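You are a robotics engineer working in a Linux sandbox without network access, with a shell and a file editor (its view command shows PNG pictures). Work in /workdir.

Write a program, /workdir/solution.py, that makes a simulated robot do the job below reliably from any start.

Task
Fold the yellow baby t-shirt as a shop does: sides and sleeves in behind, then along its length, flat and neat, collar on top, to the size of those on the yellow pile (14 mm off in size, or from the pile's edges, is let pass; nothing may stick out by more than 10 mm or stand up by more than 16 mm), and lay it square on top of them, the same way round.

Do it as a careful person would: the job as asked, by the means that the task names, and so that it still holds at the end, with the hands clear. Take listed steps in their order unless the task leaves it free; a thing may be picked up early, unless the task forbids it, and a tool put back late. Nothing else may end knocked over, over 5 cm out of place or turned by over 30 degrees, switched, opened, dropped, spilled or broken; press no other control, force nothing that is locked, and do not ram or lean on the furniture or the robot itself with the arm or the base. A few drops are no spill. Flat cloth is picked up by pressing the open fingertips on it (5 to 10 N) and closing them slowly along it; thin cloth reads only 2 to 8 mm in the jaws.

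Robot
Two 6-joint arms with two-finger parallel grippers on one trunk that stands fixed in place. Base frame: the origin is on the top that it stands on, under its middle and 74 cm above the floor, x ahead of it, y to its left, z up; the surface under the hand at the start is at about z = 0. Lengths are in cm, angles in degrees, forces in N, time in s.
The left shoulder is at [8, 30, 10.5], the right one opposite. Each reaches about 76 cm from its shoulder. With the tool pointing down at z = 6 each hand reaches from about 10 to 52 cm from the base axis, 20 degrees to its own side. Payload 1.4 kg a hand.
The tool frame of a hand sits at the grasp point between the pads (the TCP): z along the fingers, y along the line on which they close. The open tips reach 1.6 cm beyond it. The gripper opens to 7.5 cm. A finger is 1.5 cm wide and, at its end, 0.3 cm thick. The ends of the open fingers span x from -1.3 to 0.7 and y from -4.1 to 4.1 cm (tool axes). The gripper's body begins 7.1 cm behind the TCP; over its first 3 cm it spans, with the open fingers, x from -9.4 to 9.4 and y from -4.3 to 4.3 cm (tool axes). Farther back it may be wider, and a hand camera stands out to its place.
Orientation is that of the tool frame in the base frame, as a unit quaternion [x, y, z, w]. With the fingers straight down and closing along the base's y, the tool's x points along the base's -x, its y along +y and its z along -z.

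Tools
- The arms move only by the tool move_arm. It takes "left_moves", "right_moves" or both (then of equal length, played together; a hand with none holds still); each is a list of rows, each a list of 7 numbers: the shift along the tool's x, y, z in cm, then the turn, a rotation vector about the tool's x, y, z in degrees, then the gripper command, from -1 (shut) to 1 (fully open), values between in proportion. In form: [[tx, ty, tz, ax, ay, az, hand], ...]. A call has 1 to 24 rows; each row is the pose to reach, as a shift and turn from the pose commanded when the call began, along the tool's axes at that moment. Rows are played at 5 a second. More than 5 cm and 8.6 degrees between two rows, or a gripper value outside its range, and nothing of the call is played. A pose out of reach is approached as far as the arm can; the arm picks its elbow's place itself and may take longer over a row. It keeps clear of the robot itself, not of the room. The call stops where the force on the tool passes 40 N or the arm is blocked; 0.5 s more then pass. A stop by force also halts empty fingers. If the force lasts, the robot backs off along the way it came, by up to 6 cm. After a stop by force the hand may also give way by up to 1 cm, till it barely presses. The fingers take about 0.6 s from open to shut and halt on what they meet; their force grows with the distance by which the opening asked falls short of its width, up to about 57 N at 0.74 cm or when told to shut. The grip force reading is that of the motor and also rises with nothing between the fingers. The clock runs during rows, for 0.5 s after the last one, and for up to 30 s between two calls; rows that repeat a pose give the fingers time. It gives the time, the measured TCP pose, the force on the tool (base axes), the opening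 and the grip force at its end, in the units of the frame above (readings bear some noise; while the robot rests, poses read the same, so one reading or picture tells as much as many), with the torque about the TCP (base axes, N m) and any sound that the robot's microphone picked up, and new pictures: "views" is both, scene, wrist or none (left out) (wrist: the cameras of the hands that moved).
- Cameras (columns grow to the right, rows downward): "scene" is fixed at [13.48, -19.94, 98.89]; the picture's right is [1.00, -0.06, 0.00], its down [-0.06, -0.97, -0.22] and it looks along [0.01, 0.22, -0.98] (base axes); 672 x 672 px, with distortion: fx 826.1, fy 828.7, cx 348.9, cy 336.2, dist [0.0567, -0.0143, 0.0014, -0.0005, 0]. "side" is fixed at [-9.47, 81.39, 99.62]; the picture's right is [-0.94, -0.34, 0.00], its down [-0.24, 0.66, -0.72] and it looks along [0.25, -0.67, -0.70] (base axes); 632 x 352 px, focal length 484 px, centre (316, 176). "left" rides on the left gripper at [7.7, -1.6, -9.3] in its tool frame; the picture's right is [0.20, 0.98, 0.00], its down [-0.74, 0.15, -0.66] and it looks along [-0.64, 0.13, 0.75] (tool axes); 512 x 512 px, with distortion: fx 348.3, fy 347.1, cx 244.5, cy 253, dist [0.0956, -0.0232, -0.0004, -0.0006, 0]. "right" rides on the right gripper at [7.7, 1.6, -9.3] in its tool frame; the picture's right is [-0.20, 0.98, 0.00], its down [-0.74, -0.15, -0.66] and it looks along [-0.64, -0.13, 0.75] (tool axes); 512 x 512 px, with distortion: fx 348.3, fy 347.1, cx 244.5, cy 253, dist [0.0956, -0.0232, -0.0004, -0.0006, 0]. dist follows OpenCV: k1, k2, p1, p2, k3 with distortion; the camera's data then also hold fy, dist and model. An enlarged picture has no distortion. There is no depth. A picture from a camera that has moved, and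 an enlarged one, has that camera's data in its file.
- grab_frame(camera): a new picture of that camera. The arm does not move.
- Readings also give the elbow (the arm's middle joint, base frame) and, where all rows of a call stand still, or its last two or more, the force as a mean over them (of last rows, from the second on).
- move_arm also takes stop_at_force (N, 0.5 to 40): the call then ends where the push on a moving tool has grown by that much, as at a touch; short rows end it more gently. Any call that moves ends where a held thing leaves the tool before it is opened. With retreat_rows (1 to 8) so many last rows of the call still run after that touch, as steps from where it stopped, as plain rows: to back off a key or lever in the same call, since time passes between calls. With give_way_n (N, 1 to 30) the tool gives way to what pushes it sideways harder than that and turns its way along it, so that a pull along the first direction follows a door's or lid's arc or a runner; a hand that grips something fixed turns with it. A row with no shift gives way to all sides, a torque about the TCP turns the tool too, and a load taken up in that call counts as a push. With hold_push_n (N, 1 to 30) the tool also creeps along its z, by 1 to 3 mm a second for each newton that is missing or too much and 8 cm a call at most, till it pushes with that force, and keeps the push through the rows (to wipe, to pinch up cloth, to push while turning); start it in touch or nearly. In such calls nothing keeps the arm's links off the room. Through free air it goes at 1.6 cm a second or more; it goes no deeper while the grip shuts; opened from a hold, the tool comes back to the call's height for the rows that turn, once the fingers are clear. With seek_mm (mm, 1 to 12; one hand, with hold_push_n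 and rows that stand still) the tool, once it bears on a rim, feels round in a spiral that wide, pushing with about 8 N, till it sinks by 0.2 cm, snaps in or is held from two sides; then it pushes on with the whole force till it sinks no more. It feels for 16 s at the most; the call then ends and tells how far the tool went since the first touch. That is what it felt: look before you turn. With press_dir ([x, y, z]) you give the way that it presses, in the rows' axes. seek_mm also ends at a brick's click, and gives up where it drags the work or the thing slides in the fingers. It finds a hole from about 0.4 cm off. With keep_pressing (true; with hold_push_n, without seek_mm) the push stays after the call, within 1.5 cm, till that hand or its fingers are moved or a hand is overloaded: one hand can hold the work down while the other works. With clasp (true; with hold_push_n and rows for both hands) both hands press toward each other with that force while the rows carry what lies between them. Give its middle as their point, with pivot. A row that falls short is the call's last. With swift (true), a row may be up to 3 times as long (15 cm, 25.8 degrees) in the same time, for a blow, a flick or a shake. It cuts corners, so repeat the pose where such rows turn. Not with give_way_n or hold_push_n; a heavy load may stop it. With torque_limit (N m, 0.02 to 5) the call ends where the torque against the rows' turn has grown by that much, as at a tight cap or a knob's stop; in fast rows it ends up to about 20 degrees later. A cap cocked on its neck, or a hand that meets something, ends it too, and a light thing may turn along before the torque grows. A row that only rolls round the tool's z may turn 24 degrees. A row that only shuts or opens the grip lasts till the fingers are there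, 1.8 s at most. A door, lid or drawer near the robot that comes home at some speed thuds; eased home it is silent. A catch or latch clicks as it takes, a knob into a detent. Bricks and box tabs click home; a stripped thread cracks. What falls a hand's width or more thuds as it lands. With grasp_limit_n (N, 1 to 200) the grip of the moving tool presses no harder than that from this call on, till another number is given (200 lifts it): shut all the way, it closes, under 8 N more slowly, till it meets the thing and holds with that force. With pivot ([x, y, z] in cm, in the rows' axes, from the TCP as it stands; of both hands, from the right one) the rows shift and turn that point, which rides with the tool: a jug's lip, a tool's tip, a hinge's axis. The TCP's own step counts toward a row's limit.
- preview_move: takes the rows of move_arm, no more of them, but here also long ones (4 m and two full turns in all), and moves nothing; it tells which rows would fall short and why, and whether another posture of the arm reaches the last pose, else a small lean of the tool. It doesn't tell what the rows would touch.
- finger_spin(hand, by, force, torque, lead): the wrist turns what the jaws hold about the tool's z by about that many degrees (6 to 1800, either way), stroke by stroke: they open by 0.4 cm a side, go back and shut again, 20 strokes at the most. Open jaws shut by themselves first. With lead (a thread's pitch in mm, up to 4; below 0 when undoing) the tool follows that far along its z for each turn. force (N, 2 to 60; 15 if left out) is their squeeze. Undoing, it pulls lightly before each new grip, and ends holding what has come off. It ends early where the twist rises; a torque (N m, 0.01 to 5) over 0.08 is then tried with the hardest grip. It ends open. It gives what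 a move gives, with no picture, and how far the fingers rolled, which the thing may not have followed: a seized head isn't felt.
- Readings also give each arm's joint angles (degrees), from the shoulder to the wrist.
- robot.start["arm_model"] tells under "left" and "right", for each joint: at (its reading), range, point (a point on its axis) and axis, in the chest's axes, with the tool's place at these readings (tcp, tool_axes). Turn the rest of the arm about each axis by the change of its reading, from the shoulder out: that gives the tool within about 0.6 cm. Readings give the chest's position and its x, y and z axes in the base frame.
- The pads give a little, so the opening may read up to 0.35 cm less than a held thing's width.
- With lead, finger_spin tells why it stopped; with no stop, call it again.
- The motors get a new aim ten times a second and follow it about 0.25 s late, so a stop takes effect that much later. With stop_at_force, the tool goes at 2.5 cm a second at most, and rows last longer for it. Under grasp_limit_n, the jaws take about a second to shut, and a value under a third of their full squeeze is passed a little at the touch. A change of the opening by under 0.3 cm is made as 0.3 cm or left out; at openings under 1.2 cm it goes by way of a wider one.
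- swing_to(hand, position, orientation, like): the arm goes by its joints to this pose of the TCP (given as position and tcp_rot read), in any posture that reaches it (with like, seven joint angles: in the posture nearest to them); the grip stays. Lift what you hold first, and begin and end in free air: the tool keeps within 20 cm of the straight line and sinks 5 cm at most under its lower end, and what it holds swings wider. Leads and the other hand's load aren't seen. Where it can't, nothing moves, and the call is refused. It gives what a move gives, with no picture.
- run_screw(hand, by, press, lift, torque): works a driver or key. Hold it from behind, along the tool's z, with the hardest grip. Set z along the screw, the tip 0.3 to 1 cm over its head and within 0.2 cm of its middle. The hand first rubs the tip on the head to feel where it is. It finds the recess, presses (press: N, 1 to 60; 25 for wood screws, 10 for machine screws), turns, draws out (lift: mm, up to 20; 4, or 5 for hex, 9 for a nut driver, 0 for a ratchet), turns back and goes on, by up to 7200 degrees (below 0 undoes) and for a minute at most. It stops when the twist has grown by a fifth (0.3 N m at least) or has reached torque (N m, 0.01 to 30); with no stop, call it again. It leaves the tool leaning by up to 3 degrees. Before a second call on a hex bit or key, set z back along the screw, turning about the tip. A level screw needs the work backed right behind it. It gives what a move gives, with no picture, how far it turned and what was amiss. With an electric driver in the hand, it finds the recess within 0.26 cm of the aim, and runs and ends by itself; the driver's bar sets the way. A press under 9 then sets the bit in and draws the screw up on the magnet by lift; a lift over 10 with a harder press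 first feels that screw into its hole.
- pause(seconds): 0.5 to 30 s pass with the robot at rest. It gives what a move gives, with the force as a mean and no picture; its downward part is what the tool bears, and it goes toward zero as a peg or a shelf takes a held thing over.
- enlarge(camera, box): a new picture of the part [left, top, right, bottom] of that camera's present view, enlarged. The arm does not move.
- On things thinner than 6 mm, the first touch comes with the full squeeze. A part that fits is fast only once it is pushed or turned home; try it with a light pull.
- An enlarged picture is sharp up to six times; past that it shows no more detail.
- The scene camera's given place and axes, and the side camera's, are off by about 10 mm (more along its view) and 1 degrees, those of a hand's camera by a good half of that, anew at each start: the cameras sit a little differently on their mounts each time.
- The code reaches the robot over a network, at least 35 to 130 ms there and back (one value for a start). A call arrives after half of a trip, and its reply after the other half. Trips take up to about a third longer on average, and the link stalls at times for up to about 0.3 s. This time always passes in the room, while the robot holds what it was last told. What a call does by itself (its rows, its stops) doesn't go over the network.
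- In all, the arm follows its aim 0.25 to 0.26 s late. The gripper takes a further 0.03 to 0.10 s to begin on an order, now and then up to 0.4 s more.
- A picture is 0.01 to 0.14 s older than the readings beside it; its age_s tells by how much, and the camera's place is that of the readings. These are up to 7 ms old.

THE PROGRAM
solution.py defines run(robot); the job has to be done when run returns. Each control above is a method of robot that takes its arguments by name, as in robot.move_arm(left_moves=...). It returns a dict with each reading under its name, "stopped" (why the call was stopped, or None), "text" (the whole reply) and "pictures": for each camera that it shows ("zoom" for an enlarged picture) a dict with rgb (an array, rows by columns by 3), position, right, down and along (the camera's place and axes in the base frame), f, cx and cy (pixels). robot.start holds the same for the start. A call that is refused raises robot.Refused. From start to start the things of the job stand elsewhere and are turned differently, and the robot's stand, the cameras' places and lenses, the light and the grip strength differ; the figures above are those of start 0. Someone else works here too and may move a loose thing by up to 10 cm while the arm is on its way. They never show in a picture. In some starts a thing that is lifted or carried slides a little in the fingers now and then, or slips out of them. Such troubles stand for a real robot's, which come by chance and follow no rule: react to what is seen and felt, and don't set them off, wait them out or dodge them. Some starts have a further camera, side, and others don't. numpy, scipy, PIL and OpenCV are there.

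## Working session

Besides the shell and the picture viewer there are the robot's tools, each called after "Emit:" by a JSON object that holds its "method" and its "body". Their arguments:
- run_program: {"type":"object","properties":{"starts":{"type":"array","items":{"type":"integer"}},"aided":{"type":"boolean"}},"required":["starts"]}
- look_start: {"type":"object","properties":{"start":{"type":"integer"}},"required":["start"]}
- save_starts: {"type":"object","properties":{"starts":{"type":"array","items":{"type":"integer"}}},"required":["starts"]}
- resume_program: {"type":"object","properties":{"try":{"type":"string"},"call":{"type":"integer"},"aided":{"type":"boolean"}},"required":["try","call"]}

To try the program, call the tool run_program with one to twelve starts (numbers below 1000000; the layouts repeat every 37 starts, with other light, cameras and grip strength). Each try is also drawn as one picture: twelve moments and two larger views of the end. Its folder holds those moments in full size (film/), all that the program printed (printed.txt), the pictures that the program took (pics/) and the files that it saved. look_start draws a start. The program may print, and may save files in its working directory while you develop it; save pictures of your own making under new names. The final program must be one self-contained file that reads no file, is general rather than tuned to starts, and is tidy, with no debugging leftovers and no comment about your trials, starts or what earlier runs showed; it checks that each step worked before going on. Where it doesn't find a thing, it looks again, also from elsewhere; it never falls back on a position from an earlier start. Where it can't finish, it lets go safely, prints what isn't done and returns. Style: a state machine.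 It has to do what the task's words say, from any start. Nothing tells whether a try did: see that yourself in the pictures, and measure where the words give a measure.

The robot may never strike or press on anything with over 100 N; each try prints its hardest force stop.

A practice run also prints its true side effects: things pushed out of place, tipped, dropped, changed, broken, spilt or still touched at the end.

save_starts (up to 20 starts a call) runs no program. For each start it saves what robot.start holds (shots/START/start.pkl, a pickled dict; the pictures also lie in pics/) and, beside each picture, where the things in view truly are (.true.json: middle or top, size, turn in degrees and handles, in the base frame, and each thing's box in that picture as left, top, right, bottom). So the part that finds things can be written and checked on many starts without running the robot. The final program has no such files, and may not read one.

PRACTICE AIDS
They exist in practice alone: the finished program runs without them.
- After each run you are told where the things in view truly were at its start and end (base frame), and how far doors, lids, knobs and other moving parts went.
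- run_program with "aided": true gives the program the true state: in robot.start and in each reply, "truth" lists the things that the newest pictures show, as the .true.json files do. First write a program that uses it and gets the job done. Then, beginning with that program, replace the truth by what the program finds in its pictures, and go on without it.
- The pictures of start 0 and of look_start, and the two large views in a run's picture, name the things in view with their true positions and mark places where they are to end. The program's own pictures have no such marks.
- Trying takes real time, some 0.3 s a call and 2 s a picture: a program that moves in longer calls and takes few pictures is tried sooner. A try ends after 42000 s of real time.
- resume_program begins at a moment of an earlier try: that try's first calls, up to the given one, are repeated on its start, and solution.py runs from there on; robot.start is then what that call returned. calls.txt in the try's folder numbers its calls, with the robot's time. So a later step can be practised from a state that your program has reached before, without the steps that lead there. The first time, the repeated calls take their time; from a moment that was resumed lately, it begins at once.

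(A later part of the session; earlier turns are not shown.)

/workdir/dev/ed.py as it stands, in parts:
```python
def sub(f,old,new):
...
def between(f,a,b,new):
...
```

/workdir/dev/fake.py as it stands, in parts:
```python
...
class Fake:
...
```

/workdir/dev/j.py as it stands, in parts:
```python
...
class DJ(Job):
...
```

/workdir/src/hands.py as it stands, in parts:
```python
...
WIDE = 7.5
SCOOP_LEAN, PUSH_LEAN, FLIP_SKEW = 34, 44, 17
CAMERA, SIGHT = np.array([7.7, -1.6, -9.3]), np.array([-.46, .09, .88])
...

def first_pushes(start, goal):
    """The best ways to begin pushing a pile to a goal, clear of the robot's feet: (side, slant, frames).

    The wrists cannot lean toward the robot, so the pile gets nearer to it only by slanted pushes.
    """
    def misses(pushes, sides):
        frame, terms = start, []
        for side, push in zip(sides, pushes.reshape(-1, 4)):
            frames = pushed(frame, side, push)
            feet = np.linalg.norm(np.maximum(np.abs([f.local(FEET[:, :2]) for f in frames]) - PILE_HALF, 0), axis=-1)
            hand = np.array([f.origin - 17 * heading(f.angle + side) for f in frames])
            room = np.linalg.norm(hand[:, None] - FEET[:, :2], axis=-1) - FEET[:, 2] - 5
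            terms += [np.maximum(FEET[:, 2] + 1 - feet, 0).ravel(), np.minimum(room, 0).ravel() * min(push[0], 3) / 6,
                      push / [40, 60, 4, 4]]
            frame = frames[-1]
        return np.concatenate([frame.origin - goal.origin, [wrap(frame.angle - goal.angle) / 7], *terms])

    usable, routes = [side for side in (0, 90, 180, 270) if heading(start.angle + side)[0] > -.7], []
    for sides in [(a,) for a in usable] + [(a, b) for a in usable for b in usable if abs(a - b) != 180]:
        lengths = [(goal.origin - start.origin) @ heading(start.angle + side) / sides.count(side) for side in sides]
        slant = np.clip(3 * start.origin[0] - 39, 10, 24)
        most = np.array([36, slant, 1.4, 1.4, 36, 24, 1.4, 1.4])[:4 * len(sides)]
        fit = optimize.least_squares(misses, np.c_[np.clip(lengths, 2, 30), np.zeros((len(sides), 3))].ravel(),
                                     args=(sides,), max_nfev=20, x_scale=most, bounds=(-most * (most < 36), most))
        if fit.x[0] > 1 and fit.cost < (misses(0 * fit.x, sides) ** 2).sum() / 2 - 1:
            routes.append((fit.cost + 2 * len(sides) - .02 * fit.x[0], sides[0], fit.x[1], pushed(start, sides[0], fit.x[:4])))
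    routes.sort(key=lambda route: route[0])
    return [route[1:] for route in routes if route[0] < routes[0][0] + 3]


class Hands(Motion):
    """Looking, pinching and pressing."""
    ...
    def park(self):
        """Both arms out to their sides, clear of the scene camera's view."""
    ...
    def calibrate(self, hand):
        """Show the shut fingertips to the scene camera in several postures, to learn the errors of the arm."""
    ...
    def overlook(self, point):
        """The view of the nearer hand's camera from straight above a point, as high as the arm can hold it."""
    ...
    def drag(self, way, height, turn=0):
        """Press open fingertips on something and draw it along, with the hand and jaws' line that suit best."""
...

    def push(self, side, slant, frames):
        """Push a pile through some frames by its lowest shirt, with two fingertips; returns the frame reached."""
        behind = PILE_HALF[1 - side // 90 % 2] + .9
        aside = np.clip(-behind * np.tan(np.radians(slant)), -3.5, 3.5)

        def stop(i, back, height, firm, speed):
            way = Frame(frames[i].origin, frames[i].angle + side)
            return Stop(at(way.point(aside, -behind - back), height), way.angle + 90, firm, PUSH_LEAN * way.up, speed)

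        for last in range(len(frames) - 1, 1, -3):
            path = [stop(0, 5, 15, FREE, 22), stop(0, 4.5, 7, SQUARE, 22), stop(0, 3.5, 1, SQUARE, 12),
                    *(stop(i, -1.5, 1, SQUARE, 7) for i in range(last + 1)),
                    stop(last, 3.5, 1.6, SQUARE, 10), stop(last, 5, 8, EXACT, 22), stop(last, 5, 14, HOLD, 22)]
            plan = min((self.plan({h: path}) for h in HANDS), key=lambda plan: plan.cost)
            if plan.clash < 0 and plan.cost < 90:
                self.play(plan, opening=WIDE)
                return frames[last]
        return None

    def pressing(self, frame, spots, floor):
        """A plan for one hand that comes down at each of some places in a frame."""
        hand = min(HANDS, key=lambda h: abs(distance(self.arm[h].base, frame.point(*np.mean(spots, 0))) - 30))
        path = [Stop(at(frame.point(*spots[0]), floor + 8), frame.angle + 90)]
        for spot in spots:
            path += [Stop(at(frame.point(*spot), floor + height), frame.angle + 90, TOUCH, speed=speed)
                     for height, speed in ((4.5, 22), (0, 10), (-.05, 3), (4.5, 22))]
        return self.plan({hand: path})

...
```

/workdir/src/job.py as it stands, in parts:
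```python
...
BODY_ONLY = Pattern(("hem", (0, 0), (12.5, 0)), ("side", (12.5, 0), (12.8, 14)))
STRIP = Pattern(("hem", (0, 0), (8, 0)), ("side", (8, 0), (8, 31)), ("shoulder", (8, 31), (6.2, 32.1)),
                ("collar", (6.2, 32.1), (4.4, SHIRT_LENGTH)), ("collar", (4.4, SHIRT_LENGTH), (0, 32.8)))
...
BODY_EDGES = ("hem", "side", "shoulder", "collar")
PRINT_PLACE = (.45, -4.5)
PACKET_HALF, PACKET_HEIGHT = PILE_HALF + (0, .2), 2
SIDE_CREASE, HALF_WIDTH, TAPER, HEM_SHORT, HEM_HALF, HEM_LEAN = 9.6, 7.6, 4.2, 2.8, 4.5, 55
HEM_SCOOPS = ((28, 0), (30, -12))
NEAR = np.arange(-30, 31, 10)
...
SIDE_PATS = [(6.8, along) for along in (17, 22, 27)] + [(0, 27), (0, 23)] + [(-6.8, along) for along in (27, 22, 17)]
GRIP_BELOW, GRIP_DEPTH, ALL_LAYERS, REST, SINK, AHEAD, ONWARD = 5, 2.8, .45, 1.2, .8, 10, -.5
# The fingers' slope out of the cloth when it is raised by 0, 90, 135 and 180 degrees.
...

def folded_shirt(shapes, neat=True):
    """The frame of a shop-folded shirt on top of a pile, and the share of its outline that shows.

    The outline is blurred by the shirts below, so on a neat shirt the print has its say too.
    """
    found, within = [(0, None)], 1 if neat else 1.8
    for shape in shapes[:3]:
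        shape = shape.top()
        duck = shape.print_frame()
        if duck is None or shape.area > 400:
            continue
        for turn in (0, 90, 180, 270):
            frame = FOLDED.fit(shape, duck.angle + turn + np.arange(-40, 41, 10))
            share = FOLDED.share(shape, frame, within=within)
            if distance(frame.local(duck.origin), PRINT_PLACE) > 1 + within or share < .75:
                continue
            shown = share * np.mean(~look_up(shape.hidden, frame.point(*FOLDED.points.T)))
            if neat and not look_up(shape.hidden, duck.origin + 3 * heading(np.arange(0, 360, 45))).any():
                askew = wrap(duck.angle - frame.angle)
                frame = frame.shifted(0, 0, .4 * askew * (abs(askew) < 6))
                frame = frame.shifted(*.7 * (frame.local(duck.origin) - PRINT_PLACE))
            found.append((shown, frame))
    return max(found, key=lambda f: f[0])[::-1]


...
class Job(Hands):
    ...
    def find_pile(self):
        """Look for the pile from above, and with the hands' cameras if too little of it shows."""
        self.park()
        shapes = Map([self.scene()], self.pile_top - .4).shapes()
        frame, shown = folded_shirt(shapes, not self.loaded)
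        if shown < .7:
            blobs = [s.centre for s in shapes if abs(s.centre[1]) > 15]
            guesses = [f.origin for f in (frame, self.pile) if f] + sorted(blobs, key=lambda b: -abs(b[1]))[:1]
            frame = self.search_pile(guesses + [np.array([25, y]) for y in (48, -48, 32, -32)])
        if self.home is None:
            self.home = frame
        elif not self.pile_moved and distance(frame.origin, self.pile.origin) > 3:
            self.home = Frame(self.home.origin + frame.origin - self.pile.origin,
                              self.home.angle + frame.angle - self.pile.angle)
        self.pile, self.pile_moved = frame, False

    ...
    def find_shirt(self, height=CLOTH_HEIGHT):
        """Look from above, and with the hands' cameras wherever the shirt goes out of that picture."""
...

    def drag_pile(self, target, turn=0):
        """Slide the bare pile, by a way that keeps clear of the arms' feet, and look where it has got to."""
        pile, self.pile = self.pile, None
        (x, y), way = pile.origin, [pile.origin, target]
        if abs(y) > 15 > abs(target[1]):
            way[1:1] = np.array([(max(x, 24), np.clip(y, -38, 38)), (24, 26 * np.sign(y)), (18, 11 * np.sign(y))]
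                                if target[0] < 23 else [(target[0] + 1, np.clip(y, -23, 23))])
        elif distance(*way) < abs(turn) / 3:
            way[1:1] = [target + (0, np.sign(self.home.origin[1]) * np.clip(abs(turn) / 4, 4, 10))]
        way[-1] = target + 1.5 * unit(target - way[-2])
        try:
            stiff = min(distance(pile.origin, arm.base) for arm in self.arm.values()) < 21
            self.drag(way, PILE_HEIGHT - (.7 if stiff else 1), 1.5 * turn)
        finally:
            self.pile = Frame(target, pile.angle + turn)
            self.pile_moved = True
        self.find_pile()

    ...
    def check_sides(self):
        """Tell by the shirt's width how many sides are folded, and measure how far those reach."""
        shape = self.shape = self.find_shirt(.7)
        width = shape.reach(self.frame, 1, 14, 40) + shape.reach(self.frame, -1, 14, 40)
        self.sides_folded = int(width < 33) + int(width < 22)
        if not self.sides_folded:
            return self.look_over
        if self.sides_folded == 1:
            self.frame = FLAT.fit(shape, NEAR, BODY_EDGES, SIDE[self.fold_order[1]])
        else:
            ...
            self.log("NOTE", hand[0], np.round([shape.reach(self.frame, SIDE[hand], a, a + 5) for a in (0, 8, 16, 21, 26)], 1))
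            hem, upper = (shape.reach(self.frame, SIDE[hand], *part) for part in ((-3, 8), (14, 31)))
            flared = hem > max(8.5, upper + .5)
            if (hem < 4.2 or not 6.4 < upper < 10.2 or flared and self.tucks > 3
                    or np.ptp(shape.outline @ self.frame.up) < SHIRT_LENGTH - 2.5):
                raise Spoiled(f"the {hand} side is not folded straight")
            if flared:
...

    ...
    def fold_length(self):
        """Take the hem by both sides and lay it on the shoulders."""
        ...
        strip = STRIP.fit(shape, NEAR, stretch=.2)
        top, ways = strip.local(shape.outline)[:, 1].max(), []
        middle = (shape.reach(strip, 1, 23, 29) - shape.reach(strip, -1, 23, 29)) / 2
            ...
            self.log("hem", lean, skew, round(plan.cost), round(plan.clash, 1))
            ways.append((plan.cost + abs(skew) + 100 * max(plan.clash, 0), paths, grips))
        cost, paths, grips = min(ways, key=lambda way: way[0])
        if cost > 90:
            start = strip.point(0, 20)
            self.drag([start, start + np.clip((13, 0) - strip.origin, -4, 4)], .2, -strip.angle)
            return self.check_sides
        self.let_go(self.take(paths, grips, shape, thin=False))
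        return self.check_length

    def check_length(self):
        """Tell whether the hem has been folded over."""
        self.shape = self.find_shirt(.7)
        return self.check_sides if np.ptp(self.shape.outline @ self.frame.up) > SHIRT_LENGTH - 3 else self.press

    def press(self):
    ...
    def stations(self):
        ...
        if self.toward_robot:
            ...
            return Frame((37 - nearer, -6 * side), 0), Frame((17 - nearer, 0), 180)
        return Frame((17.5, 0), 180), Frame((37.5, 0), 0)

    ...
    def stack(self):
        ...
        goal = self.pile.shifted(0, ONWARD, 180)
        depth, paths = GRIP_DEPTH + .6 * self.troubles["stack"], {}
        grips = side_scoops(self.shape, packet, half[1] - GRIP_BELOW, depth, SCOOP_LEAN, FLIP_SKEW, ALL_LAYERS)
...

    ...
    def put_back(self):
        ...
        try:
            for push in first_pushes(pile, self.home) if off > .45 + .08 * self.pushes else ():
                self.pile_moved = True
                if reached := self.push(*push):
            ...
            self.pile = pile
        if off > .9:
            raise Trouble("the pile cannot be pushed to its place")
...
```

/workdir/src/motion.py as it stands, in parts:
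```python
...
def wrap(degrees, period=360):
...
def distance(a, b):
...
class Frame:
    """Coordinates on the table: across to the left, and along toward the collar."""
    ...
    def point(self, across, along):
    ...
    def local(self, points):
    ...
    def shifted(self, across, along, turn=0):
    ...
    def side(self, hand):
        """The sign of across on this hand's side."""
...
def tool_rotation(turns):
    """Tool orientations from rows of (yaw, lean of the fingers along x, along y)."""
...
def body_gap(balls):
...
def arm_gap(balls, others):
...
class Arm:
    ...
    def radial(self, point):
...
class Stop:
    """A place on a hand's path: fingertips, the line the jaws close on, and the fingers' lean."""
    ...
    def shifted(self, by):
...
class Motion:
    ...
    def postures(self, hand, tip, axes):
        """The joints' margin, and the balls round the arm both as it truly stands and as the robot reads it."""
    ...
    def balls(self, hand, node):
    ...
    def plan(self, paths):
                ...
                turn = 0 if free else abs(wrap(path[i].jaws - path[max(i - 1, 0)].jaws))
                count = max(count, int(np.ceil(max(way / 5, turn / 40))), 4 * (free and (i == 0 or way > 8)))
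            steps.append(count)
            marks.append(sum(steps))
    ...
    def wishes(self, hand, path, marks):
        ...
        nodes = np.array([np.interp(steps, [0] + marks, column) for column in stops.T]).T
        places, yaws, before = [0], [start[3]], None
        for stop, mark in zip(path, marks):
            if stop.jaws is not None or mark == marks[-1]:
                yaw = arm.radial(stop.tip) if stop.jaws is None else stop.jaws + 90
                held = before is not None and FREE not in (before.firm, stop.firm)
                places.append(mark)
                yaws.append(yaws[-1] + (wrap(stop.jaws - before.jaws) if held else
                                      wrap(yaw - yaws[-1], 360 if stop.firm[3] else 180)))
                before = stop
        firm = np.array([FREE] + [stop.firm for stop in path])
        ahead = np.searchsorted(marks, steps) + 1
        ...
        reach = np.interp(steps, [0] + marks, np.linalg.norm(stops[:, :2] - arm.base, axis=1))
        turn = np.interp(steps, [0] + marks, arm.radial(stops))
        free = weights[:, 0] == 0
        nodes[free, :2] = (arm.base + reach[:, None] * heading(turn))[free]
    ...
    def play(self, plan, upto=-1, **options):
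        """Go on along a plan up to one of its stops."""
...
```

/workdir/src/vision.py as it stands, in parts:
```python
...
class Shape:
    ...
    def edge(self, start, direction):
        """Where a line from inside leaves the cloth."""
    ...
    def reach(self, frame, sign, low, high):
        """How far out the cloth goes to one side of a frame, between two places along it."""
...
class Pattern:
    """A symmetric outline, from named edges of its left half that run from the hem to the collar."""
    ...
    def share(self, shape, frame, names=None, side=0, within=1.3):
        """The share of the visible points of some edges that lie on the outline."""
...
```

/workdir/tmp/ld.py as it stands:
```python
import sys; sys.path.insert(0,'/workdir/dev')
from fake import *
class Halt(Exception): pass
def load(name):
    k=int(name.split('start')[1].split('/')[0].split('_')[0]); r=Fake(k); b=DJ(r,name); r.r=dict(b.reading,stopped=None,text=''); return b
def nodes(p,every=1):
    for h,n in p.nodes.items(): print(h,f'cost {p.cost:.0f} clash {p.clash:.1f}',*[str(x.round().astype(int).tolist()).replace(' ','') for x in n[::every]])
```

```bash
cd /workdir && ls runs/117_start16/pics | grep -E "^(15[4-9]|16[0-3])"; cat dev/fake.py; cat dev/ed.py; sed -n 150,164p runs/117_start16/calls.txt | cut -c1-150
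```

```text
161_scene.json
161_scene.png
162_scene.json
162_scene.png
"""dry run on a saved start: the robot does what it is told, the scene picture never changes"""
from j import *
class Fake:
    Refused=ValueError
    def __init__(s,k): s.start=pickle.load(open(f'/workdir/shots/{k}/start.pkl','rb')); s.r=dict(s.start,stopped=None,text='')
    def grab_frame(s,camera): return dict(pictures=s.start['pictures'])
    def swing_to(s,**k): return s.r
    def move_arm(s,**k):
        s.r=dict(s.r)
        for h in HANDS:
            if h+'_moves' in k:
                m=A(k[h+'_moves']); d=np.diff(np.vstack([np.zeros(7),m]),axis=0); assert np.linalg.norm(d[:,:3],axis=1).max()<5,'long row'
                R=Rotation.from_quat(s.r[h+'_tcp_rot']); s.r[h+'_position']=s.r[h+'_position']+R.apply(m[-1,:3]); s.r[h+'_tcp_rot']=(R*Rotation.from_rotvec(m[-1,3:6],degrees=True)).as_quat(); s.r[h+'_opening']=max(.3,(m[-1,6]+1)*3.75)
        return s.r
def sub(f,old,new):
    s=open(f).read(); assert old in s,(f,old[:50]); open(f,'w').write(s.replace(old,new))
def between(f,a,b,new):
    s=open(f).read(); i=s.index(a); j=s.index(b,i) if b else len(s); open(f,'w').write(s[:i]+new+s[j:])
M,V,H,J=('/workdir/src/'+n+'.py' for n in('motion','vision','hands','job')); D='/workdir/dev/j.py'
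150 365.7 s move_arm
151 365.8 s grab_frame
152 375.8 s move_arm
153 378.7 s move_arm
154 383.2 s move_arm
155 383.4 s grab_frame
156 383.7 s grab_frame
157 391.1 s move_arm
158 395.3 s move_arm
159 399.7 s move_arm
160 399.8 s grab_frame
161 403.9 s move_arm
162 405.3 s move_arm
163 406.4 s move_arm
164 410.7 s move_arm
```

```bash
cd /workdir && cat > tmp/e21.py <<'E'
import glob,re,numpy as np
# reckoned tip height when the fingers press on the table (thin pinches)
for r in sorted(glob.glob('/workdir/runs/11[67]_start*')):
    Z={'l':[],'r':[]}
    for l in open(r+'/log.txt'):
        for h,p,d,a,o in re.findall(r'\|([lr]) \[([^\]]*)\] d=\[([^\]]*)\] \[([^\]]*)\] o=([\d.]+)',l):
            p,d,a=(np.array(x.split(),float) for x in(p,d,a))
            if 3.8<float(o)<4.2 and p[2]-d[2]<-.5 and np.abs(a[1:]).max()<20: Z[h].append(p[2])
    print(r[14:],*[f"{h} n={len(z)} {np.round(np.percentile(z,[0,50,100]),1)}" for h,z in Z.items() if z])
E
python3 tmp/e21.py; cat > tmp/e22.py <<'E'
from ld import *
for n in ('fetch_pile_155','fetch_pile_168'):
    d=pickle.load(open(f'/workdir/runs/117_start16/{n}.pkl','rb')); t=d['truth']; T=t['things'] if isinstance(t,dict) else t
    print(n,[(x['name'][:8],x['centre'],x.get('yaw')) for x in T if 'baby' in x['name']], d['frame'].origin, d['frame'].angle)
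d=pickle.load(open(f'/workdir/runs/117_start16/end_238.pkl','rb')) if os.path.exists('/workdir/runs/117_start16/end_238.pkl') else None
E
cd tmp/dry && PYTHONPATH=$PYTHONPATH:/workdir/tmp python3 ../e22.py; ls /workdir/runs/117_start16/pics | tail -12 | tr '\n' ' '
```

```text
116_start0 l n=5 [0.1 0.1 0.2] r n=4 [0.2 0.4 0.5]
116_start20 l n=3 [0.1 0.1 0.3] r n=3 [0.1 0.3 0.4]
116_start22 l n=4 [0.1 0.3 0.4] r n=3 [0.3 0.5 0.5]
116_start23 l n=3 [0.1 0.2 0.2] r n=3 [0.2 0.4 0.5]
116_start26 l n=3 [0.1 0.2 0.3] r n=3 [0.2 0.3 0.3]
116_start28 l n=4 [-0.1  0.2  0.2] r n=3 [0.  0.2 0.2]
116_start31 l n=2 [0.2 0.2 0.2] r n=1 [0.3 0.3 0.3]
116_start33 l n=5 [0.2 0.3 0.3] r n=7 [0.4 0.5 0.7]
117_start1 l n=3 [0.2 0.2 0.2] r n=4 [0.2 0.4 0.9]
117_start10 l n=3 [0.1 0.2 0.3] r n=3 [0.3 0.4 0.4]
117_start12 l n=15 [0.1 0.2 0.4] r n=14 [0.2 0.4 0.6]
117_start16 l n=4 [0.2 0.2 0.3] r n=3 [0.3 0.3 0.4]
117_start17 l n=15 [0.1 0.2 0.6] r n=12 [0.  0.1 0.3]
117_start21 l n=32 [-0.5  0.1  0.4] r n=27 [-0.1  0.1  0.4]
117_start29 l n=3 [0.  0.1 0.1] r n=3 [0.  0.  0.1]
117_start36 l n=20 [-0.4  0.2  0.3] r n=19 [-0.1  0.2  0.4]
117_start4 l n=16 [0.2 0.4 1. ] r n=13 [0.2 0.3 0.6]
117_start5 l n=3 [0.1 0.2 0.2] r n=3 [0.  0.  0.1]
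117_start6 l n=6 [0.  0.2 0.3] r n=6 [0.1 0.2 1.2]
117_start9
fetch_pile_155 [('yellow b', [19.4, 0.9, 1.2], None), ('folded b', [23.4, -35.3, 5.0], -60.0), ('folded b', [23.9, -35.9, 3.0], -59.0), ('folded b', [24.1, -34.8, 1.0], -61.0)] [18.59143776  0.36783373] 174.99999999999997
fetch_pile_168 [('yellow b', [19.4, 0.9, 1.2], None), ('folded b', [36.1, -4.2, 3.0], -96.0), ('folded b', [36.8, -4.0, 1.0], -98.0), ('folded b', [36.9, -0.9, 5.0], -99.0)] [18.59143776  0.36783373] 174.99999999999997
265_right.json 265_right.png 266_right.json 266_right.png 267_left.json 267_left.png 268_right.json 268_right.png 269_left.json 269_left.png 270_right.json 270_right.png 
```

```bash
cd /workdir && cp -r src tmp/src_117 && cat > tmp/ed1.py <<'E'
import sys; sys.path.insert(0,'/workdir/dev')
from ed import *
# aimed moves turn the way that the wrist's roll allows
sub(M,'''                count = max(count, int(np.ceil(max(way / 5, turn / 40))), 4 * (free and (i == 0 or way > 8)))
''','''                count = max(count, int(np.ceil(max(way / 5, turn / 40))), 4 * (free and (i == 0 or way > 8)),
                            6 * (path[i].firm == AIMED))
''')
sub(M,'''                held = before is not None and FREE not in (before.firm, stop.firm)
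                places.append(mark)
                yaws.append(yaws[-1] + (wrap(stop.jaws - before.jaws) if held else
                                      wrap(yaw - yaws[-1], 360 if stop.firm[3] else 180)))
                before = stop
''','''                if stop.firm == AIMED:
                    change = np.diff(wrap([start[3], yaw] - radials[[0, -1]]) + radials[[0, -1]])[0]
                elif before is not None and FREE not in (before.firm, stop.firm):
                    change = wrap(stop.jaws - before.jaws)
                else:
                    change = wrap(yaw - yaws[-1], 180)
                places.append(mark)
                yaws.append(yaws[-1] + change)
                before = stop
''')
sub(M,"        places, yaws, before = [0], [start[3]], None\n","        places, yaws, before, radials = [0], [start[3]], None, arm.radial(stops)\n")
sub(M,"        turn = np.interp(steps, [0] + marks, arm.radial(stops))\n","        turn = np.interp(steps, [0] + marks, radials)\n")
# sliding a pile between both hands
between(H,'    def push(self, side, slant, frames):','    def pressing(','''    def push(self, side, slant, frames):
        """Push a pile through some frames, or as far along them as a hand can go; returns the frame reached."""
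        for last in range(len(frames) - 1, 1, -3):
            plan = min((self.plan({h: pushing(frames[:last + 1], side, slant)}) for h in HANDS), key=lambda plan: plan.cost)
            if plan.clash < 0 and plan.cost < 90:
                self.play(plan, opening=WIDE)
                return frames[last]
        return None

    def slide(self, start, goal):
        """Slide a pile toward the robot between both hands, if they can go the whole way; returns the frame reached."""
        frames = [Frame(start.origin + share * (goal.origin - start.origin),
                        start.angle + share * wrap(goal.angle - start.angle)) for share in np.linspace(0, 1, 7)]
        if goal.origin[0] > start.origin[0] - 2 or foot_gaps(frames).min() < -1:
            return None
        plan = self.plan({h: pushing(frames, -90 * start.side(h), squeeze=SQUEEZE) for h in HANDS})
        if plan.clash > 0 or plan.cost > 200:
            return None
        self.play(plan, opening=WIDE)
        return goal

''')
sub(H,'''def first_pushes(start, goal):''','''def pushing(frames, side, slant=0, squeeze=0):
    """A path on which two leaning fingertips follow the lowest shirt of a pile through some frames, toward one side."""
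    behind = PILE_HALF[1 - int(side) // 90 % 2] - .6
    aside = np.clip(-(behind + 1.5) * np.tan(np.radians(slant)), -3.5, 3.5)

    def stop(frame, back, height, firm, speed):
        way = Frame(frame.origin, frame.angle + side)
        return Stop(at(way.point(aside, -behind - back), height), way.angle + 90, firm, PUSH_LEAN * way.up, speed)

    first, last = frames[0], frames[-1]
    return [stop(first, 6.5, 15, FREE, 22), stop(first, 6, 7, SQUARE, 22), stop(first, 5, 1, SQUARE, 12),
            *(stop(frame, -squeeze, 1, SQUARE, 7) for frame in frames),
            stop(last, 5, 1.6, SQUARE, 10), stop(last, 6.5, 8, EXACT, 22), stop(last, 6.5, 14, HOLD, 22)]


def foot_gaps(frames):
    """How far a pile stays from each of the robot's feet in each of some frames."""
    return np.linalg.norm(np.maximum(np.abs([f.local(FEET[:, :2]) for f in frames]) - PILE_HALF, 0), axis=-1) - FEET[:, 2]


def first_pushes(start, goal):''')
sub(H,"            feet = np.linalg.norm(np.maximum(np.abs([f.local(FEET[:, :2]) for f in frames]) - PILE_HALF, 0), axis=-1)\n","")
sub(H,"np.maximum(FEET[:, 2] + 1 - feet, 0).ravel()","np.maximum(1 - foot_gaps(frames), 0).ravel()")
sub(H,"SCOOP_LEAN, PUSH_LEAN, FLIP_SKEW = 34, 44, 17","SCOOP_LEAN, PUSH_LEAN, FLIP_SKEW, SQUEEZE = 34, 44, 17, .8")
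between(J,"        try:\n            for push in first_pushes","        if off > .9:",'''        try:
            if off > .45 + .08 * self.pushes:
                self.pile_moved = True
                reached = self.slide(pile, self.home) or next(
                    filter(None, (self.push(*push) for push in first_pushes(pile, self.home))), None)
                if reached:
                    pile, self.pushes = reached, self.pushes + 1
                    return self.put_back
        finally:
            self.pile = pile
''')
# the pile by its print alone
sub(J,'def folded_shirt(shapes, neat=True):','def folded_shirt(shapes, neat, expected):')
sub(J,'''    The outline is blurred by the shirts below, so on a neat shirt the print has its say too.
''','''    The outline is blurred by the shirts below, so on a neat shirt the print has its say too.
    Near the expected frame, the print and a part of the outline will do.
''')
sub(J,'''        if duck is None or shape.area > 400:
            continue
        for turn in (0, 90, 180, 270):
''','''        if duck is None:
            continue
        frame = duck.shifted(*-PRINT_PLACE)
        if expected and distance(frame.origin, expected.origin) < 6 and FOLDED.share(shape, frame, within=within) > .45:
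            found.append((.1, frame))
        for turn in (0, 90, 180, 270) if shape.area < 400 else ():
''')
sub(J,"PRINT_PLACE = (.45, -4.5)","PRINT_PLACE = np.array([.45, -4.5])")
sub(J,"folded_shirt(shapes, not self.loaded)","folded_shirt(shapes, not self.loaded, self.pile)")
sub(J,"Frame((37.5, 0), 0)","Frame((38.3, 0), 0)")
# tapered strip, mild flares, a collar that droops over the table's edge
sub(J,'''STRIP = Pattern(("hem", (0, 0), (8, 0)), ("side", (8, 0), (8, 31)), ("shoulder", (8, 31), (6.2, 32.1)),''',
      '''STRIP = Pattern(("hem", (0, 0), (5.8, 0)), ("side", (5.8, 0), (8.2, 31)), ("shoulder", (8.2, 31), (6.2, 32.1)),''')
sub(J,'''            hem, upper = (shape.reach(self.frame, SIDE[hand], *part) for part in ((-3, 8), (14, 31)))
            flared = hem > max(8.5, upper + .5)
            if (hem < 4.2 or not 6.4 < upper < 10.2 or flared and self.tucks > 3
                    or np.ptp(shape.outline @ self.frame.up) < SHIRT_LENGTH - 2.5):
''','''            hem, waist, upper = (shape.reach(self.frame, SIDE[hand], *part) for part in ((-3, 8), (10, 14), (14, 31)))
            flared = hem > min(max(7.2, waist + .7), 8.5) + .4 * self.tucks
            if (hem < 4.2 or not 6.4 < upper < 10.2 or flared and self.tucks > 3
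                    or self.collar_end(self.frame) - self.frame.local(shape.outline)[:, 1].min() < SHIRT_LENGTH - 2.5):
''')
sub(J,'''    def drag_pile(self, target, turn=0):''','''    def collar_end(self, frame):
        """How far along a frame at the hem the shirt reaches, also where its collar droops over the table's edge."""
        seen = frame.local(self.shape.outline)[:, 1].max()
        return max(seen, SHIRT_LENGTH - .5) if frame.point(0, seen)[0] > self.edge else seen

    def drag_pile(self, target, turn=0):''')
sub(J,"top, ways = strip.local(shape.outline)[:, 1].max(), []","top, ways = self.collar_end(strip), []")
sub(J,'''        """Tell whether the hem has been folded over."""
        self.shape = self.find_shirt(.7)
        return self.check_sides if np.ptp(self.shape.outline @ self.frame.up) > SHIRT_LENGTH - 3 else self.press
''','''        """Tell whether the hem has been folded over, and draw the folded shirt back from the table's edge."""
        self.shape = self.find_shirt(.7)
        if np.ptp(self.shape.outline @ self.frame.up) > SHIRT_LENGTH - 6:
            return self.check_sides
        if (beyond := self.frame.point(0, PILE_HALF[1])[0] - self.edge) > 1.5:
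            self.drag([self.shape.centre, self.shape.centre - (beyond + 1, 0)], .2)
        return self.press
''')
sub(J,"GRIP_BELOW, GRIP_DEPTH, ALL_LAYERS, REST, SINK, AHEAD, ONWARD = 5, 2.8,","GRIP_BELOW, GRIP_DEPTH, ALL_LAYERS, REST, SINK, AHEAD, ONWARD = 5, 3.3,")
sub(J,"GRIP_DEPTH + .6 * self.troubles","GRIP_DEPTH + .4 * self.troubles")
E
python3 tmp/ed1.py && cat > tmp/d12.py <<'E'
from ld import *
import glob
# slide feasibility for all right piles
homes={0:(22,-26,1),2:(23,-32,23),4:(24,-22,330),12:(25,-27,16),16:(24,-22,29),17:(31,-23,36),20:(24,-18,341),26:(27,-27,339),27:(31,-24,326),29:(30,-31,38),31:(30,-24,351),32:(26,-34,28),33:(31,-31,332),34:(25,-28,21)}
for k,(x,y,a) in homes.items():
    b=load('117_start29/put_back_184'); b.park(); b.pile=None; t=time.time()
    r=b.slide(Frame((38.5,0),4),Frame((x,y),a)); print(k,r and 'ok',f'{b.last.cost:.0f} {b.last.clash:.1f}',round(time.time()-t,1),end=' | ')
b=load('117_start9/survey_59'); print()
for p in ((25,48),(16,50),(24,52),(25,-48),(25,32),(25,-32),(38,0),(17,0),(19,54)):
    b=load('117_start9/survey_59'); b.park(); b.wrist=lambda h:None; b.overlook=lambda p:Hands.overlook(b,p)
    try: b.overlook(np.array(p,float)); print(p,f'{b.last.cost:.0f} {b.last.clash:.1f}',end=' '); b.park(); print(f'{b.last.cost:.0f} {b.last.clash:.1f}',end=' | ')
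    except Trouble as e: print(p,e)
E
cd tmp/dry && PYTHONPATH=$PYTHONPATH:/workdir/tmp python3 ../d12.py
```

```text
0 ok 25 -1.4 1.6 | 2 None 1 -1.8 0.0 | 4 None 68 0.1 1.6 | 12 ok 45 -0.9 1.6 | 16 ok 37 -0.6 1.4 | 17 ok 53 -0.6 1.3 | 20 ok 21 -1.1 1.4 | 26 ok 29 -0.6 1.6 | 27 ok 9 -1.3 1.4 | 29 ok 90 -0.4 1.5 | 31 ok 17 -1.2 1.4 | 32 ok 73 -0.6 1.6 | 33 ok 48 -0.8 1.6 | 34 ok 54 -0.6 1.7 | 
(25, 48) 1 -1.3 2 -1.5 | (16, 50) 0 -1.4 2 -1.9 | (24, 52) 0 -1.4 2 -2.0 | (25, -48) 0 -1.6 2 -1.3 | (25, 32) 1 -2.1 1 -1.9 | (25, -32) 0 -2.1 1 -1.3 | (38, 0) 1 -1.4 1 -2.0 | (17, 0) 2 -1.4 2 -1.6 | (19, 54) 0 -1.7 2 -2.1 | 
```

```bash
cd /workdir && cat > tmp/ed2.py <<'E'
import sys; sys.path.insert(0,'/workdir/dev')
from ed import *
between(H,'    def slide(self, start, goal):','    def pressing(','''    def slide(self, start, goal):
        """Slide a pile toward the robot between both hands, to a goal or nearly; returns the frame reached."""
        for short, turned in ((0, 1), (2, .7)) if goal.origin[0] < start.origin[0] - 3 else ():
            way, turn = goal.origin + (short, 0) - start.origin, turned * wrap(goal.angle - start.angle)
            frames = [Frame(start.origin + share * way, start.angle + share * turn) for share in np.linspace(0, 1, 7)]
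            plan = self.plan({h: pushing(frames, -90 * start.side(h), squeeze=SQUEEZE) for h in HANDS})
            if foot_gaps(frames).min() > -.5 and plan.clash < 0 and plan.cost < 150:
                self.play(plan, opening=WIDE)
                return frames[-1]
        return None

''')
E
python3 tmp/ed2.py && cat > tmp/d13.py <<'E'
from ld import *
import glob,re
# every state of a run, dry: prints the worst plan played
run,pat=sys.argv[1],sys.argv[2]
for f in sorted(glob.glob(f'/workdir/runs/{run}*/*.pkl')):
    st=re.sub(r'_\d+\.pkl','',f.split('/')[-1])
    if not re.fullmatch(pat,st): continue
    b=load(f[14:-4]); b.find_shirt=lambda *a,**k:b.shape; b.confirm=lambda s:None; b.offset=lambda h,s:np.zeros(2); b.find_pile=lambda:None; b.pinch=lambda g:None
    b.from_above=lambda *a:b.shape; P=[]; play=b.play; b.play=lambda p,*a,**k:(P.append((p.cost,p.clash)),play(p,*a,**k))
    if st=='stack':
        fit=FOLDED.fit; job.FOLDED.fit=lambda *a:b.pile
        if not b.toward_robot: b.pile=Frame(b.pile.origin+(float(os.environ.get('X',.8)),0),b.pile.angle)
    try: r=getattr(b,st)(); r=r and r.__name__
    except Trouble as e: r='T '+str(e)
    if st=='stack': job.FOLDED.fit=fit
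    print(f[18:-4].replace('start',''),'>',r,*([f'{max(p[0] for p in P):.0f} {max(p[1] for p in P):.1f}'] if P else []),end=' | ')
E
cd tmp/dry && export PYTHONPATH=$PYTHONPATH:/workdir/tmp && (python3 ../d12.py | head -1 & python3 ../d13.py 116 'stack|fetch_pile' ; wait); echo; (python3 ../d13.py 117 'stack|fetch_pile|survey' > o1.txt & python3 ../d13.py 117 'fold_length|put_back|check_length' > o2.txt; wait; cat o1.txt; echo; cat o2.txt)
```

```text
0 ok 25 -1.4 1.9 | 2 ok 59 -1.1 3.5 | 4 ok 24 -0.6 3.4 | 12 ok 45 -0.9 1.8 | 16 ok 37 -0.6 1.6 | 17 ok 53 -0.6 1.6 | 20 ok 21 -1.1 1.7 | 26 ok 29 -0.6 1.9 | 27 ok 9 -1.3 1.7 | 29 ok 90 -0.4 1.8 | 31 ok 17 -1.2 1.6 | 32 ok 73 -0.6 1.9 | 33 ok 48 -0.8 2.0 | 34 ok 54 -0.6 1.9 | 
0/fetch_pile_166 > fetch_pile 4 -1.4 | 0/fetch_pile_173 > fetch_pile 11 -2.0 | 0/stack_176 > check_stack 43 -0.9 | 20/fetch_pile_143 > fetch_pile 3 -2.0 | 20/fetch_pile_148 > stack | 20/fetch_pile_156 > fetch_pile 8 -2.2 | 20/fetch_pile_163 > fetch_pile 6 -1.4 | 20/fetch_pile_168 > stack | 20/fetch_pile_190 > stack | 20/stack_169 > check_stack 48 -0.9 | 20/stack_191 > check_stack 49 -0.5 | 22/fetch_pile_159 > fetch_pile 1 -1.5 | 22/fetch_pile_165 > stack | 22/fetch_pile_191 > stack | 22/stack_166 > check_stack 33 -0.9 | 22/stack_193 > check_stack 37 -0.7 | 23/fetch_pile_134 > fetch_pile 1 -1.3 | 23/fetch_pile_139 > stack | 23/stack_140 > check_stack 31 -1.0 | 26/fetch_pile_150 > fetch_pile 4 -1.5 | 26/fetch_pile_155 > stack | 26/stack_156 > check_stack 66 -0.5 | 28/fetch_pile_148 > fetch_pile 1 -2.0 | 28/fetch_pile_153 > stack | 28/fetch_pile_176 > stack | 28/stack_154 > check_stack 33 -1.0 | 28/stack_178 > check_stack 34 -0.9 | 33/fetch_pile_176 > fetch_pile 4 -1.8 | 33/fetch_pile_181 > fetch_pile 2 -1.7 | 33/stack_182 > check_stack 70 -0.7 | 
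1/fetch_pile_149 > fetch_pile 2 -1.5 | 1/fetch_pile_156 > stack | 1/stack_157 > check_stack 33 -1.0 | 
1/check_length_136 > check_sides | 1/fold_length_115 > check_sides 1 -1.3 | 1/fold_length_124 > check_length 44 -0.6 | 1/put_back_184 > put_back 44 -0.6 | 1/put_back_187 > put_back 36 -0.9 | 1/put_back_192 > survey 1 -1.9 | 1/put_back_195 > survey | 1/put_back_197 > survey | 1/put_back_199 > survey | 10/check_length_134 > check_sides | 10/fold_length_113 > check_sides 1 -1.7 | 10/fold_length_122 > check_length 55 0.0 | 10/put_back_216 > put_back 5 -1.0 | 10/put_back_220 > finish 2 -1.7 | 16/check_length_140 > check_sides | 16/fold_length_128 > check_length 19 -1.5 | 16/put_back_198 > put_back 47 -0.6 | 16/put_back_208 > put_back 47 -0.6 | 16/put_back_218 > put_back 47 -0.6 | 16/put_back_228 > put_back 47 -0.6 | 17/check_length_229 > check_sides | 17/fold_length_208 > check_sides 0 -2.6 | 17/fold_length_217 > check_length 54 -0.2 | 29/check_length_126 > check_sides | 29/fold_length_114 > check_sides 0 -1.8 | 29/put_back_184 > put_back 91 -0.6 | 29/put_back_188 > finish 1 -2.6 | 4/check_length_250 > check_sides | 4/fold_length_231 > check_length 28 -0.8 | 4/put_back_302 > put_back 17 -1.1 | 4/put_back_305 > survey 3 -1.4 | 4/put_back_309 > put_back 37 -1.0 | 4/put_back_311 > put_back 38 -0.9 | 4/put_back_313 > put_back 36 -1.0 | 5/check_length_121 > check_sides | 5/fold_length_109 > check_length 26 -0.7 | 5/put_back_177 > put_back 2 -1.4 | 5/put_back_181 > put_back 9 -1.0 | 5/put_back_186 > finish 3 -2.2 | 6/check_length_166 > check_sides | 6/fold_length_154 > check_length 14 -1.2 | 6/put_back_232 > put_back 3 -1.7 | 6/put_back_235 > put_back 26 -1.2 | 6/put_back_240 > survey 1 -1.7 | 6/put_back_243 > survey | 6/put_back_245 > survey | 6/put_back_247 > survey | Traceback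 (most recent call last):
  File "/workdir/tmp/dry/../d13.py", line 13, in <module>
    try: r=getattr(b,st)(); r=r and r.__name__
           ~~~~~~~~~~~~~^^
  File "/workdir/src/job.py", line 232, in survey
    self.toward_robot = self.home.up[0] < 0
                        ^^^^^^^^^^^^
AttributeError: 'NoneType' object has no attribute 'up'
```

```bash
cd /workdir/tmp/dry && export PYTHONPATH=$PYTHONPATH:/workdir/tmp && cat > ../d14.py <<'E'
from ld import *
import glob,re
for f in sorted(glob.glob(f'/workdir/runs/117*/fold_length*.pkl')):
    b=load(f[14:-4]); b.find_shirt=lambda *a,**k:b.shape; b.confirm=lambda s:None; b.pinch=lambda g:None; L=[]; b.log=lambda *a:L.append(a) if a[0]=='hem' else 0
    b.fold_length(); s=STRIP.fit(b.shape,NEAR,stretch=.2)
    print(f[18:-4],s.origin.round(1),round(s.angle),b.edge.round(1) if hasattr(b.edge,'round') else b.edge,[np.round([b.shape.reach(s,g,a,a+5) for a in (0,8,16,21,26)],1).tolist() for g in (1,-1)],[l[3:] for l in L])
E
python3 ../d14.py & python3 ../d13.py '117_start[4569]' 'stack|fetch_pile'; wait; grep -h "^hem" /workdir/runs/117_start{1,10,17,29}/log.txt | tr '\n' ';'
```

```text
4/fetch_pile_268 > fetch_pile 3 -1.5 | 4/fetch_pile_273 > fetch_pile 8 -1.3 | 4/fetch_pile_278 > stack | 4/stack_279 > check_stack 59 -0.8 | 5/fetch_pile_134 > fetch_pile 1 -1.9 | 5/fetch_pile_140 > stack | 5/stack_141 > check_stack 32 -1.1 | 6/fetch_pile_177 > fetch_pile 1 -1.5 | 6/fetch_pile_184 > stack | 6/fetch_pile_203 > stack | 6/stack_185 > check_stack 29 -1.1 | 6/stack_204 > check_stack 29 -1.3 | start1/fold_length_115 [10.6  2.8] -5 45.6 [[5.5, 6.3, 6.9, 7.6, 7.8], [5.6, 6.4, 7.0, 7.8, 8.2]] [(76, np.float64(1.2)), (74, np.float64(1.1))]
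start1/fold_length_124 [12.2  1.3] -5 45.6 [[5.6, 6.5, 7.3, 7.8, 7.9], [5.8, 6.5, 7.3, 8.0, 8.5]] [(44, np.float64(-0.6)), (37, np.float64(-0.5))]
start10/fold_length_113 [10.  -1.7] 4 45.6 [[5.3, 6.0, 6.8, 7.5, 7.8], [5.4, 6.2, 6.8, 7.7, 7.8]] [(116, np.float64(1.4)), (101, np.float64(1.4))]
start10/fold_length_122 [12.2 -1.4] 4 45.6 [[5.4, 6.3, 7.1, 7.7, 7.9], [5.7, 6.3, 7.0, 7.8, 7.9]] [(74, np.float64(-0.2)), (55, np.float64(0.0))]
start16/fold_length_128 [15.2  1.6] 6 50 [[6.1, 6.7, 6.9, 8.6, 8.6], [6.1, 6.9, 6.9, 7.7, 8.1]] [(1099, 99), (19, np.float64(-1.5))]
start17/fold_length_208 [13.9  3.5] -12 50 [[5.6, 6.2, 6.9, 8.0, 8.1], [5.4, 6.3, 6.7, 7.6, 7.6]] [(1315, 99), (149, np.float64(1.7))]
start17/fold_length_217 [13.3  0.9] -9 50 [[5.8, 6.3, 7.2, 8.2, 8.2], [5.5, 6.6, 7.1, 7.7, 7.8]] [(1108, 99), (54, np.float64(-0.2))]
start29/fold_length_114 [13.2  0.5] 0 50 [[5.7, 6.6, 7.1, 7.5, 7.6], [5.9, 6.4, 6.8, 7.9, 8.2]] [(117, np.float64(0.5)), (94, np.float64(0.2))]
start4/fold_length_231 [15.4  2.4] 6 50 [[8.9, 7.5, 7.1, 7.2, 7.3], [5.8, 6.5, 6.7, 7.2, 7.4]] [(1104, 99), (28, np.float64(-0.8))]
start5/fold_length_109 [13.1  3. ] -1 45.6 [[7.3, 6.7, 7.0, 7.6, 7.6], [6.0, 6.6, 6.8, 7.5, 7.6]] [(26, np.float64(-0.7)), (24, np.float64(-0.5))]
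start6/fold_length_154 [11.2 -1.8] 3 50 [[9.4, 7.5, 7.2, 8.0, 8.0], [6.0, 6.6, 7.1, 8.0, 8.0]] [(14, np.float64(-1.2)), (16, np.float64(-0.9))]
hem 28 0 50 0.7;hem 30 -12 47 0.8;hem 28 0 35 -0.7;hem 30 -12 27 -0.9;hem 28 0 80 0.9;hem 30 -12 73 1.1;hem 28 0 53 -0.4;hem 30 -12 40 -0.6;hem 28 0 1130 99;hem 30 -12 76 0.6;hem 28 0 66 -0.2;hem 30 -12 45 -0.5;hem 28 0 81 0.0;hem 30 -12 60 -0.2;
```

```bash
cd /workdir/tmp/dry && export PYTHONPATH=$PYTHONPATH:/workdir/tmp && cat > ../d15.py <<'E'
from ld import *
for nm in sys.argv[1:]:
    b=load('117_start'+nm); b.find_shirt=lambda *a,**k:b.shape; b.take=lambda *a,**k:None; b.let_go=lambda p:None; b.drag=lambda *a:None; L=[]; b.log=lambda *a:L.append(a) if a[0]=='hem' else 0
    job.HEM_SCOOPS=[(l,s) for l in (28,33) for s in (-22,-12,-4,6)]
    b.fold_length(); print(nm,*[f'({l[1]},{l[2]}):{l[3]},{l[4]}' for l in L])
    if nm.startswith('29'):
        job.HEM_SCOOPS=[(30,-12)]; b.fold_length(); p=b.last; nodes(p)
        for i in range(len(p.nodes['left'])):
            B=[b.balls(h,p.nodes[h][i])[None] for h in HANDS]; M=[b.postures(h,p.nodes[h][i][:3],tool_rotation(p.nodes[h][i][3:]).as_matrix())[0][0] for h in HANDS]
            print(i,'arm',arm_gap(B[0],B[1][0]).round(1),'body',[body_gap(x).round(1)[0] for x in B],'margin',np.round(M))
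E
python3 ../d15.py 29/fold_length_114 1/fold_length_115 > o1.txt & python3 ../d15.py 10/fold_length_113 17/fold_length_208 10/fold_length_122; wait; sed 's/np.float64//g' o1.txt
```

```text
10/fold_length_113 (28,-22):1173,99 (28,-12):124,1.4 (28,-4):120,1.4 (28,6):127,1.1 (33,-22):159,1.4 (33,-12):81,1.5 (33,-4):71,1.3 (33,6):1124,99
17/fold_length_208 (28,-22):1217,99 (28,-12):158,1.7 (28,-4):1238,99 (28,6):1235,99 (33,-22):1172,99 (33,-12):163,1.7 (33,-4):1216,99 (33,6):1197,99
10/fold_length_122 (28,-22):1123,99 (28,-12):80,0.0 (28,-4):77,-0.1 (28,6):1142,99 (33,-22):94,0.2 (33,-12):37,-0.1 (33,-4):35,-0.1 (33,6):1106,99
29/fold_length_114 (28,-22):1133,99 (28,-12):130,0.6 (28,-4):124,0.5 (28,6):105,0.3 (33,-22):126,0.5 (33,-12):50,-0.4 (33,-4):46,-0.5 (33,6):37,-0.7
left cost 94 clash 0.2 [31,-6,4,3,0,0] [29,-4,6,-11,0,0] [27,-3,6,-25,0,0] [25,-2,6,-39,0,0] [24,-1,7,-53,0,0] [22,0,7,-67,0,0] [21,1,7,-81,0,0] [19,2,8,-96,0,0] [18,3,8,-110,0,0] [17,4,9,-124,0,0] [15,5,9,-138,0,-8] [15,5,6,-153,3,-23] [15,5,3,-168,6,-29] [15,5,3,-168,6,-29] [15,5,0,-168,6,-29] [16,4,1,-168,6,-37] [17,4,3,-150,3,-42] [18,4,6,-132,0,-55] [22,4,7,-114,0,-55] [25,4,9,-96,0,-55] [29,4,9,-78,0,-55] [33,4,9,-60,0,-55] [36,4,8,-42,0,-55] [40,4,7,-24,0,-55] [42,4,3,12,0,-55] [42,6,3,12,0,-55] [42,7,6,12,0,-47] [42,8,9,12,0,-38]
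right cost 94 clash 0.2 [15,-50,14,-66,9,-2] [20,-49,14,-45,8,-2] [24,-46,14,-40,7,-1] [27,-42,13,-20,6,-1] [30,-36,12,-14,5,-1] [31,-31,12,6,4,-1] [30,-24,11,12,-4,7] [29,-19,11,32,-13,15] [25,-13,10,52,-22,24] [21,-8,9,73,-31,32] [15,-5,9,93,-40,40] [15,-5,6,153,-21,55] [15,-5,3,168,6,29] [15,-5,3,168,6,29] [15,-5,0,168,6,29] [16,-3,1,153,-2,37] [17,-3,3,150,3,42] [18,-3,6,132,0,55] [22,-3,7,114,0,55] [25,-3,9,96,0,55] [29,-3,9,78,0,55] [33,-3,9,60,0,55] [36,-3,8,42,0,55] [40,-3,7,24,0,55] [42,-3,3,-12,0,55] [42,-6,3,-12,0,55] [42,-6,6,-12,0,47] [42,-7,9,-12,0,38]
0 arm [20.7] body [(18.8), (10.3)] margin [12. 10.]
1 arm [23.2] body [(16.6), (11.2)] margin [14. 11.]
2 arm [22.6] body [(15.1), (11.0)] margin [15. 13.]
3 arm [21.] body [(14.5), (10.6)] margin [16. 14.]
4 arm [17.7] body [(14.7), (10.8)] margin [16. 15.]
5 arm [13.5] body [(12.6), (10.6)] margin [17. 16.]
6 arm [11.1] body [(10.7), (12.6)] margin [18. 10.]
7 arm [8.] body [(9.3), (12.8)] margin [19.  8.]
8 arm [5.4] body [(8.4), (11.9)] margin [19.  9.]
9 arm [3.6] body [(6.4), (10.2)] margin [19. 14.]
10 arm [3.5] body [(5.2), (9.0)] margin [26. 25.]
11 arm [5.4] body [(5.5), (5.4)] margin [39. 19.]
12 arm [3.3] body [(4.0), (4.1)] margin [25. 24.]
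13 arm [3.3] body [(4.0), (4.1)] margin [25. 24.]
14 arm [3.2] body [(2.3), (2.5)] margin [19. 19.]
15 arm [2.3] body [(2.8), (4.2)] margin [15. 20.]
16 arm [3.3] body [(4.9), (5.1)] margin [18. 19.]
17 arm [6.3] body [(3.6), (3.9)] margin [16. 16.]
18 arm [7.2] body [(7.9), (8.2)] margin [25. 26.]
19 arm [8.3] body [(12.4), (12.6)] margin [36. 37.]
20 arm [8.1] body [(14.3), (14.3)] margin [43. 43.]
21 arm [7.3] body [(16.3), (16.3)] margin [40. 40.]
22 arm [6.8] body [(18.2), (18.3)] margin [38. 38.]
23 arm [6.4] body [(20.8), (21.0)] margin [36. 36.]
24 arm [6.6] body [(24.7), (25.1)] margin [35. 35.]
25 arm [11.] body [(23.7), (24.1)] margin [34. 34.]
26 arm [11.] body [(24.5), (24.9)] margin [42. 42.]
27 arm [11.1] body [(25.7), (26.1)] margin [35. 33.]
1/fold_length_115 (28,-22):1103,99 (28,-12):84,1.0 (28,-4):79,1.2 (28,6):140,1.1 (33,-22):1104,99 (33,-12):68,1.2 (33,-4):56,1.2 (33,6):1147,99
```

```bash
cd /workdir && cat > tmp/ed3.py <<'E'
import sys; sys.path.insert(0,'/workdir/dev')
from ed import *
sub(J,"HEM_SCOOPS = ((28, 0), (30, -12))","HEM_SCOOPS = ((28, 0), (30, -12), (34, -5))")
sub(J,'''        if cost > 90:
            start = strip.point(0, 20)
            self.drag([start, start + np.clip((13, 0) - strip.origin, -4, 4)], .2, -strip.angle)
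            return self.check_sides
''','''        better = np.array([min(self.edge - 28.5, 14), 0]) - strip.origin
        if cost > 100 and np.linalg.norm(better) > .8:
            self.drag([strip.point(0, 20), strip.point(0, 20) + np.clip(better, -4, 4)], .2, -strip.angle)
            return self.check_sides
''')
sub(J,"ways.append((plan.cost + abs(skew) + 100","ways.append((plan.cost + abs(skew) + lean - 28 + 100")
E
python3 tmp/ed3.py; cd tmp/dry && export PYTHONPATH=$PYTHONPATH:/workdir/tmp && cat > ../d16.py <<'E'
from ld import *
# calibration moves from a fresh start
for k in (0,9):
    r=Fake(k); b=DJ(r); P=[]; play=b.play; b.play=lambda p,*a,**k:(P.append((round(p.cost),round(p.clash,1))),play(p,*a,**k))
    for h in HANDS:
        try: b.calibrate(h)
        except Trouble as e: print(e)
    print(k,b.robot.calls,max(P),max(p[1] for p in P))
E
python3 ../d16.py & python3 ../d13.py '117' 'fold_length'; wait; cd /workdir; S=250 C=6 python3 dev/grid.py 117 21:5-28; grep -n "SHIRT\|STATE\|TROUBLE" runs/117_start21/log.txt | awk '{printf "%s ", ($1~/STATE/)? substr($2,1,6) : $2}' | sed 's/look_o //g' | cut -c1-900
```

```text
the left fingertips are not seen
the right fingertips are not seen
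0 52 (1, np.float64(-1.6)) -1.4
the left fingertips are not seen
the right fingertips are not seen
9 52 (1, np.float64(-1.6)) -1.4
1/fold_length_115 > check_sides 1 -1.3 | 1/fold_length_124 > check_length 27 -0.7 | 10/fold_length_113 > check_sides 1 -1.7 | 10/fold_length_122 > check_length 32 -0.1 | 16/fold_length_128 > check_length 22 -1.0 | 17/fold_length_208 > check_sides 0 -2.7 | 17/fold_length_217 > check_length 54 -0.2 | 29/fold_length_114 > check_length 37 -0.7 | 4/fold_length_231 > check_length 24 -1.0 | 5/fold_length_109 > check_length 26 -0.7 | 6/fold_length_154 > check_length 14 -1.2 | learn_ survey survey 1 spread 2 spread 3 spread 4 spread 5 turn_o 6 spread 7 spread 9 spread 10 spread 11 spread 12 spread 13 spread 14 spread 15 spread 16 spread 17 spread 18 turn_o 19 spread 20 spread 21 spread 23 spread 24 spread 25 spread 26 turn_o 27 spread 28 spread 29 turn_o 30 spread 31 spread 32 spread 33 spread 34 spread 35 turn_o 36 spread 37 spread 38 spread 39 spread 40 turn_o the 42 
```

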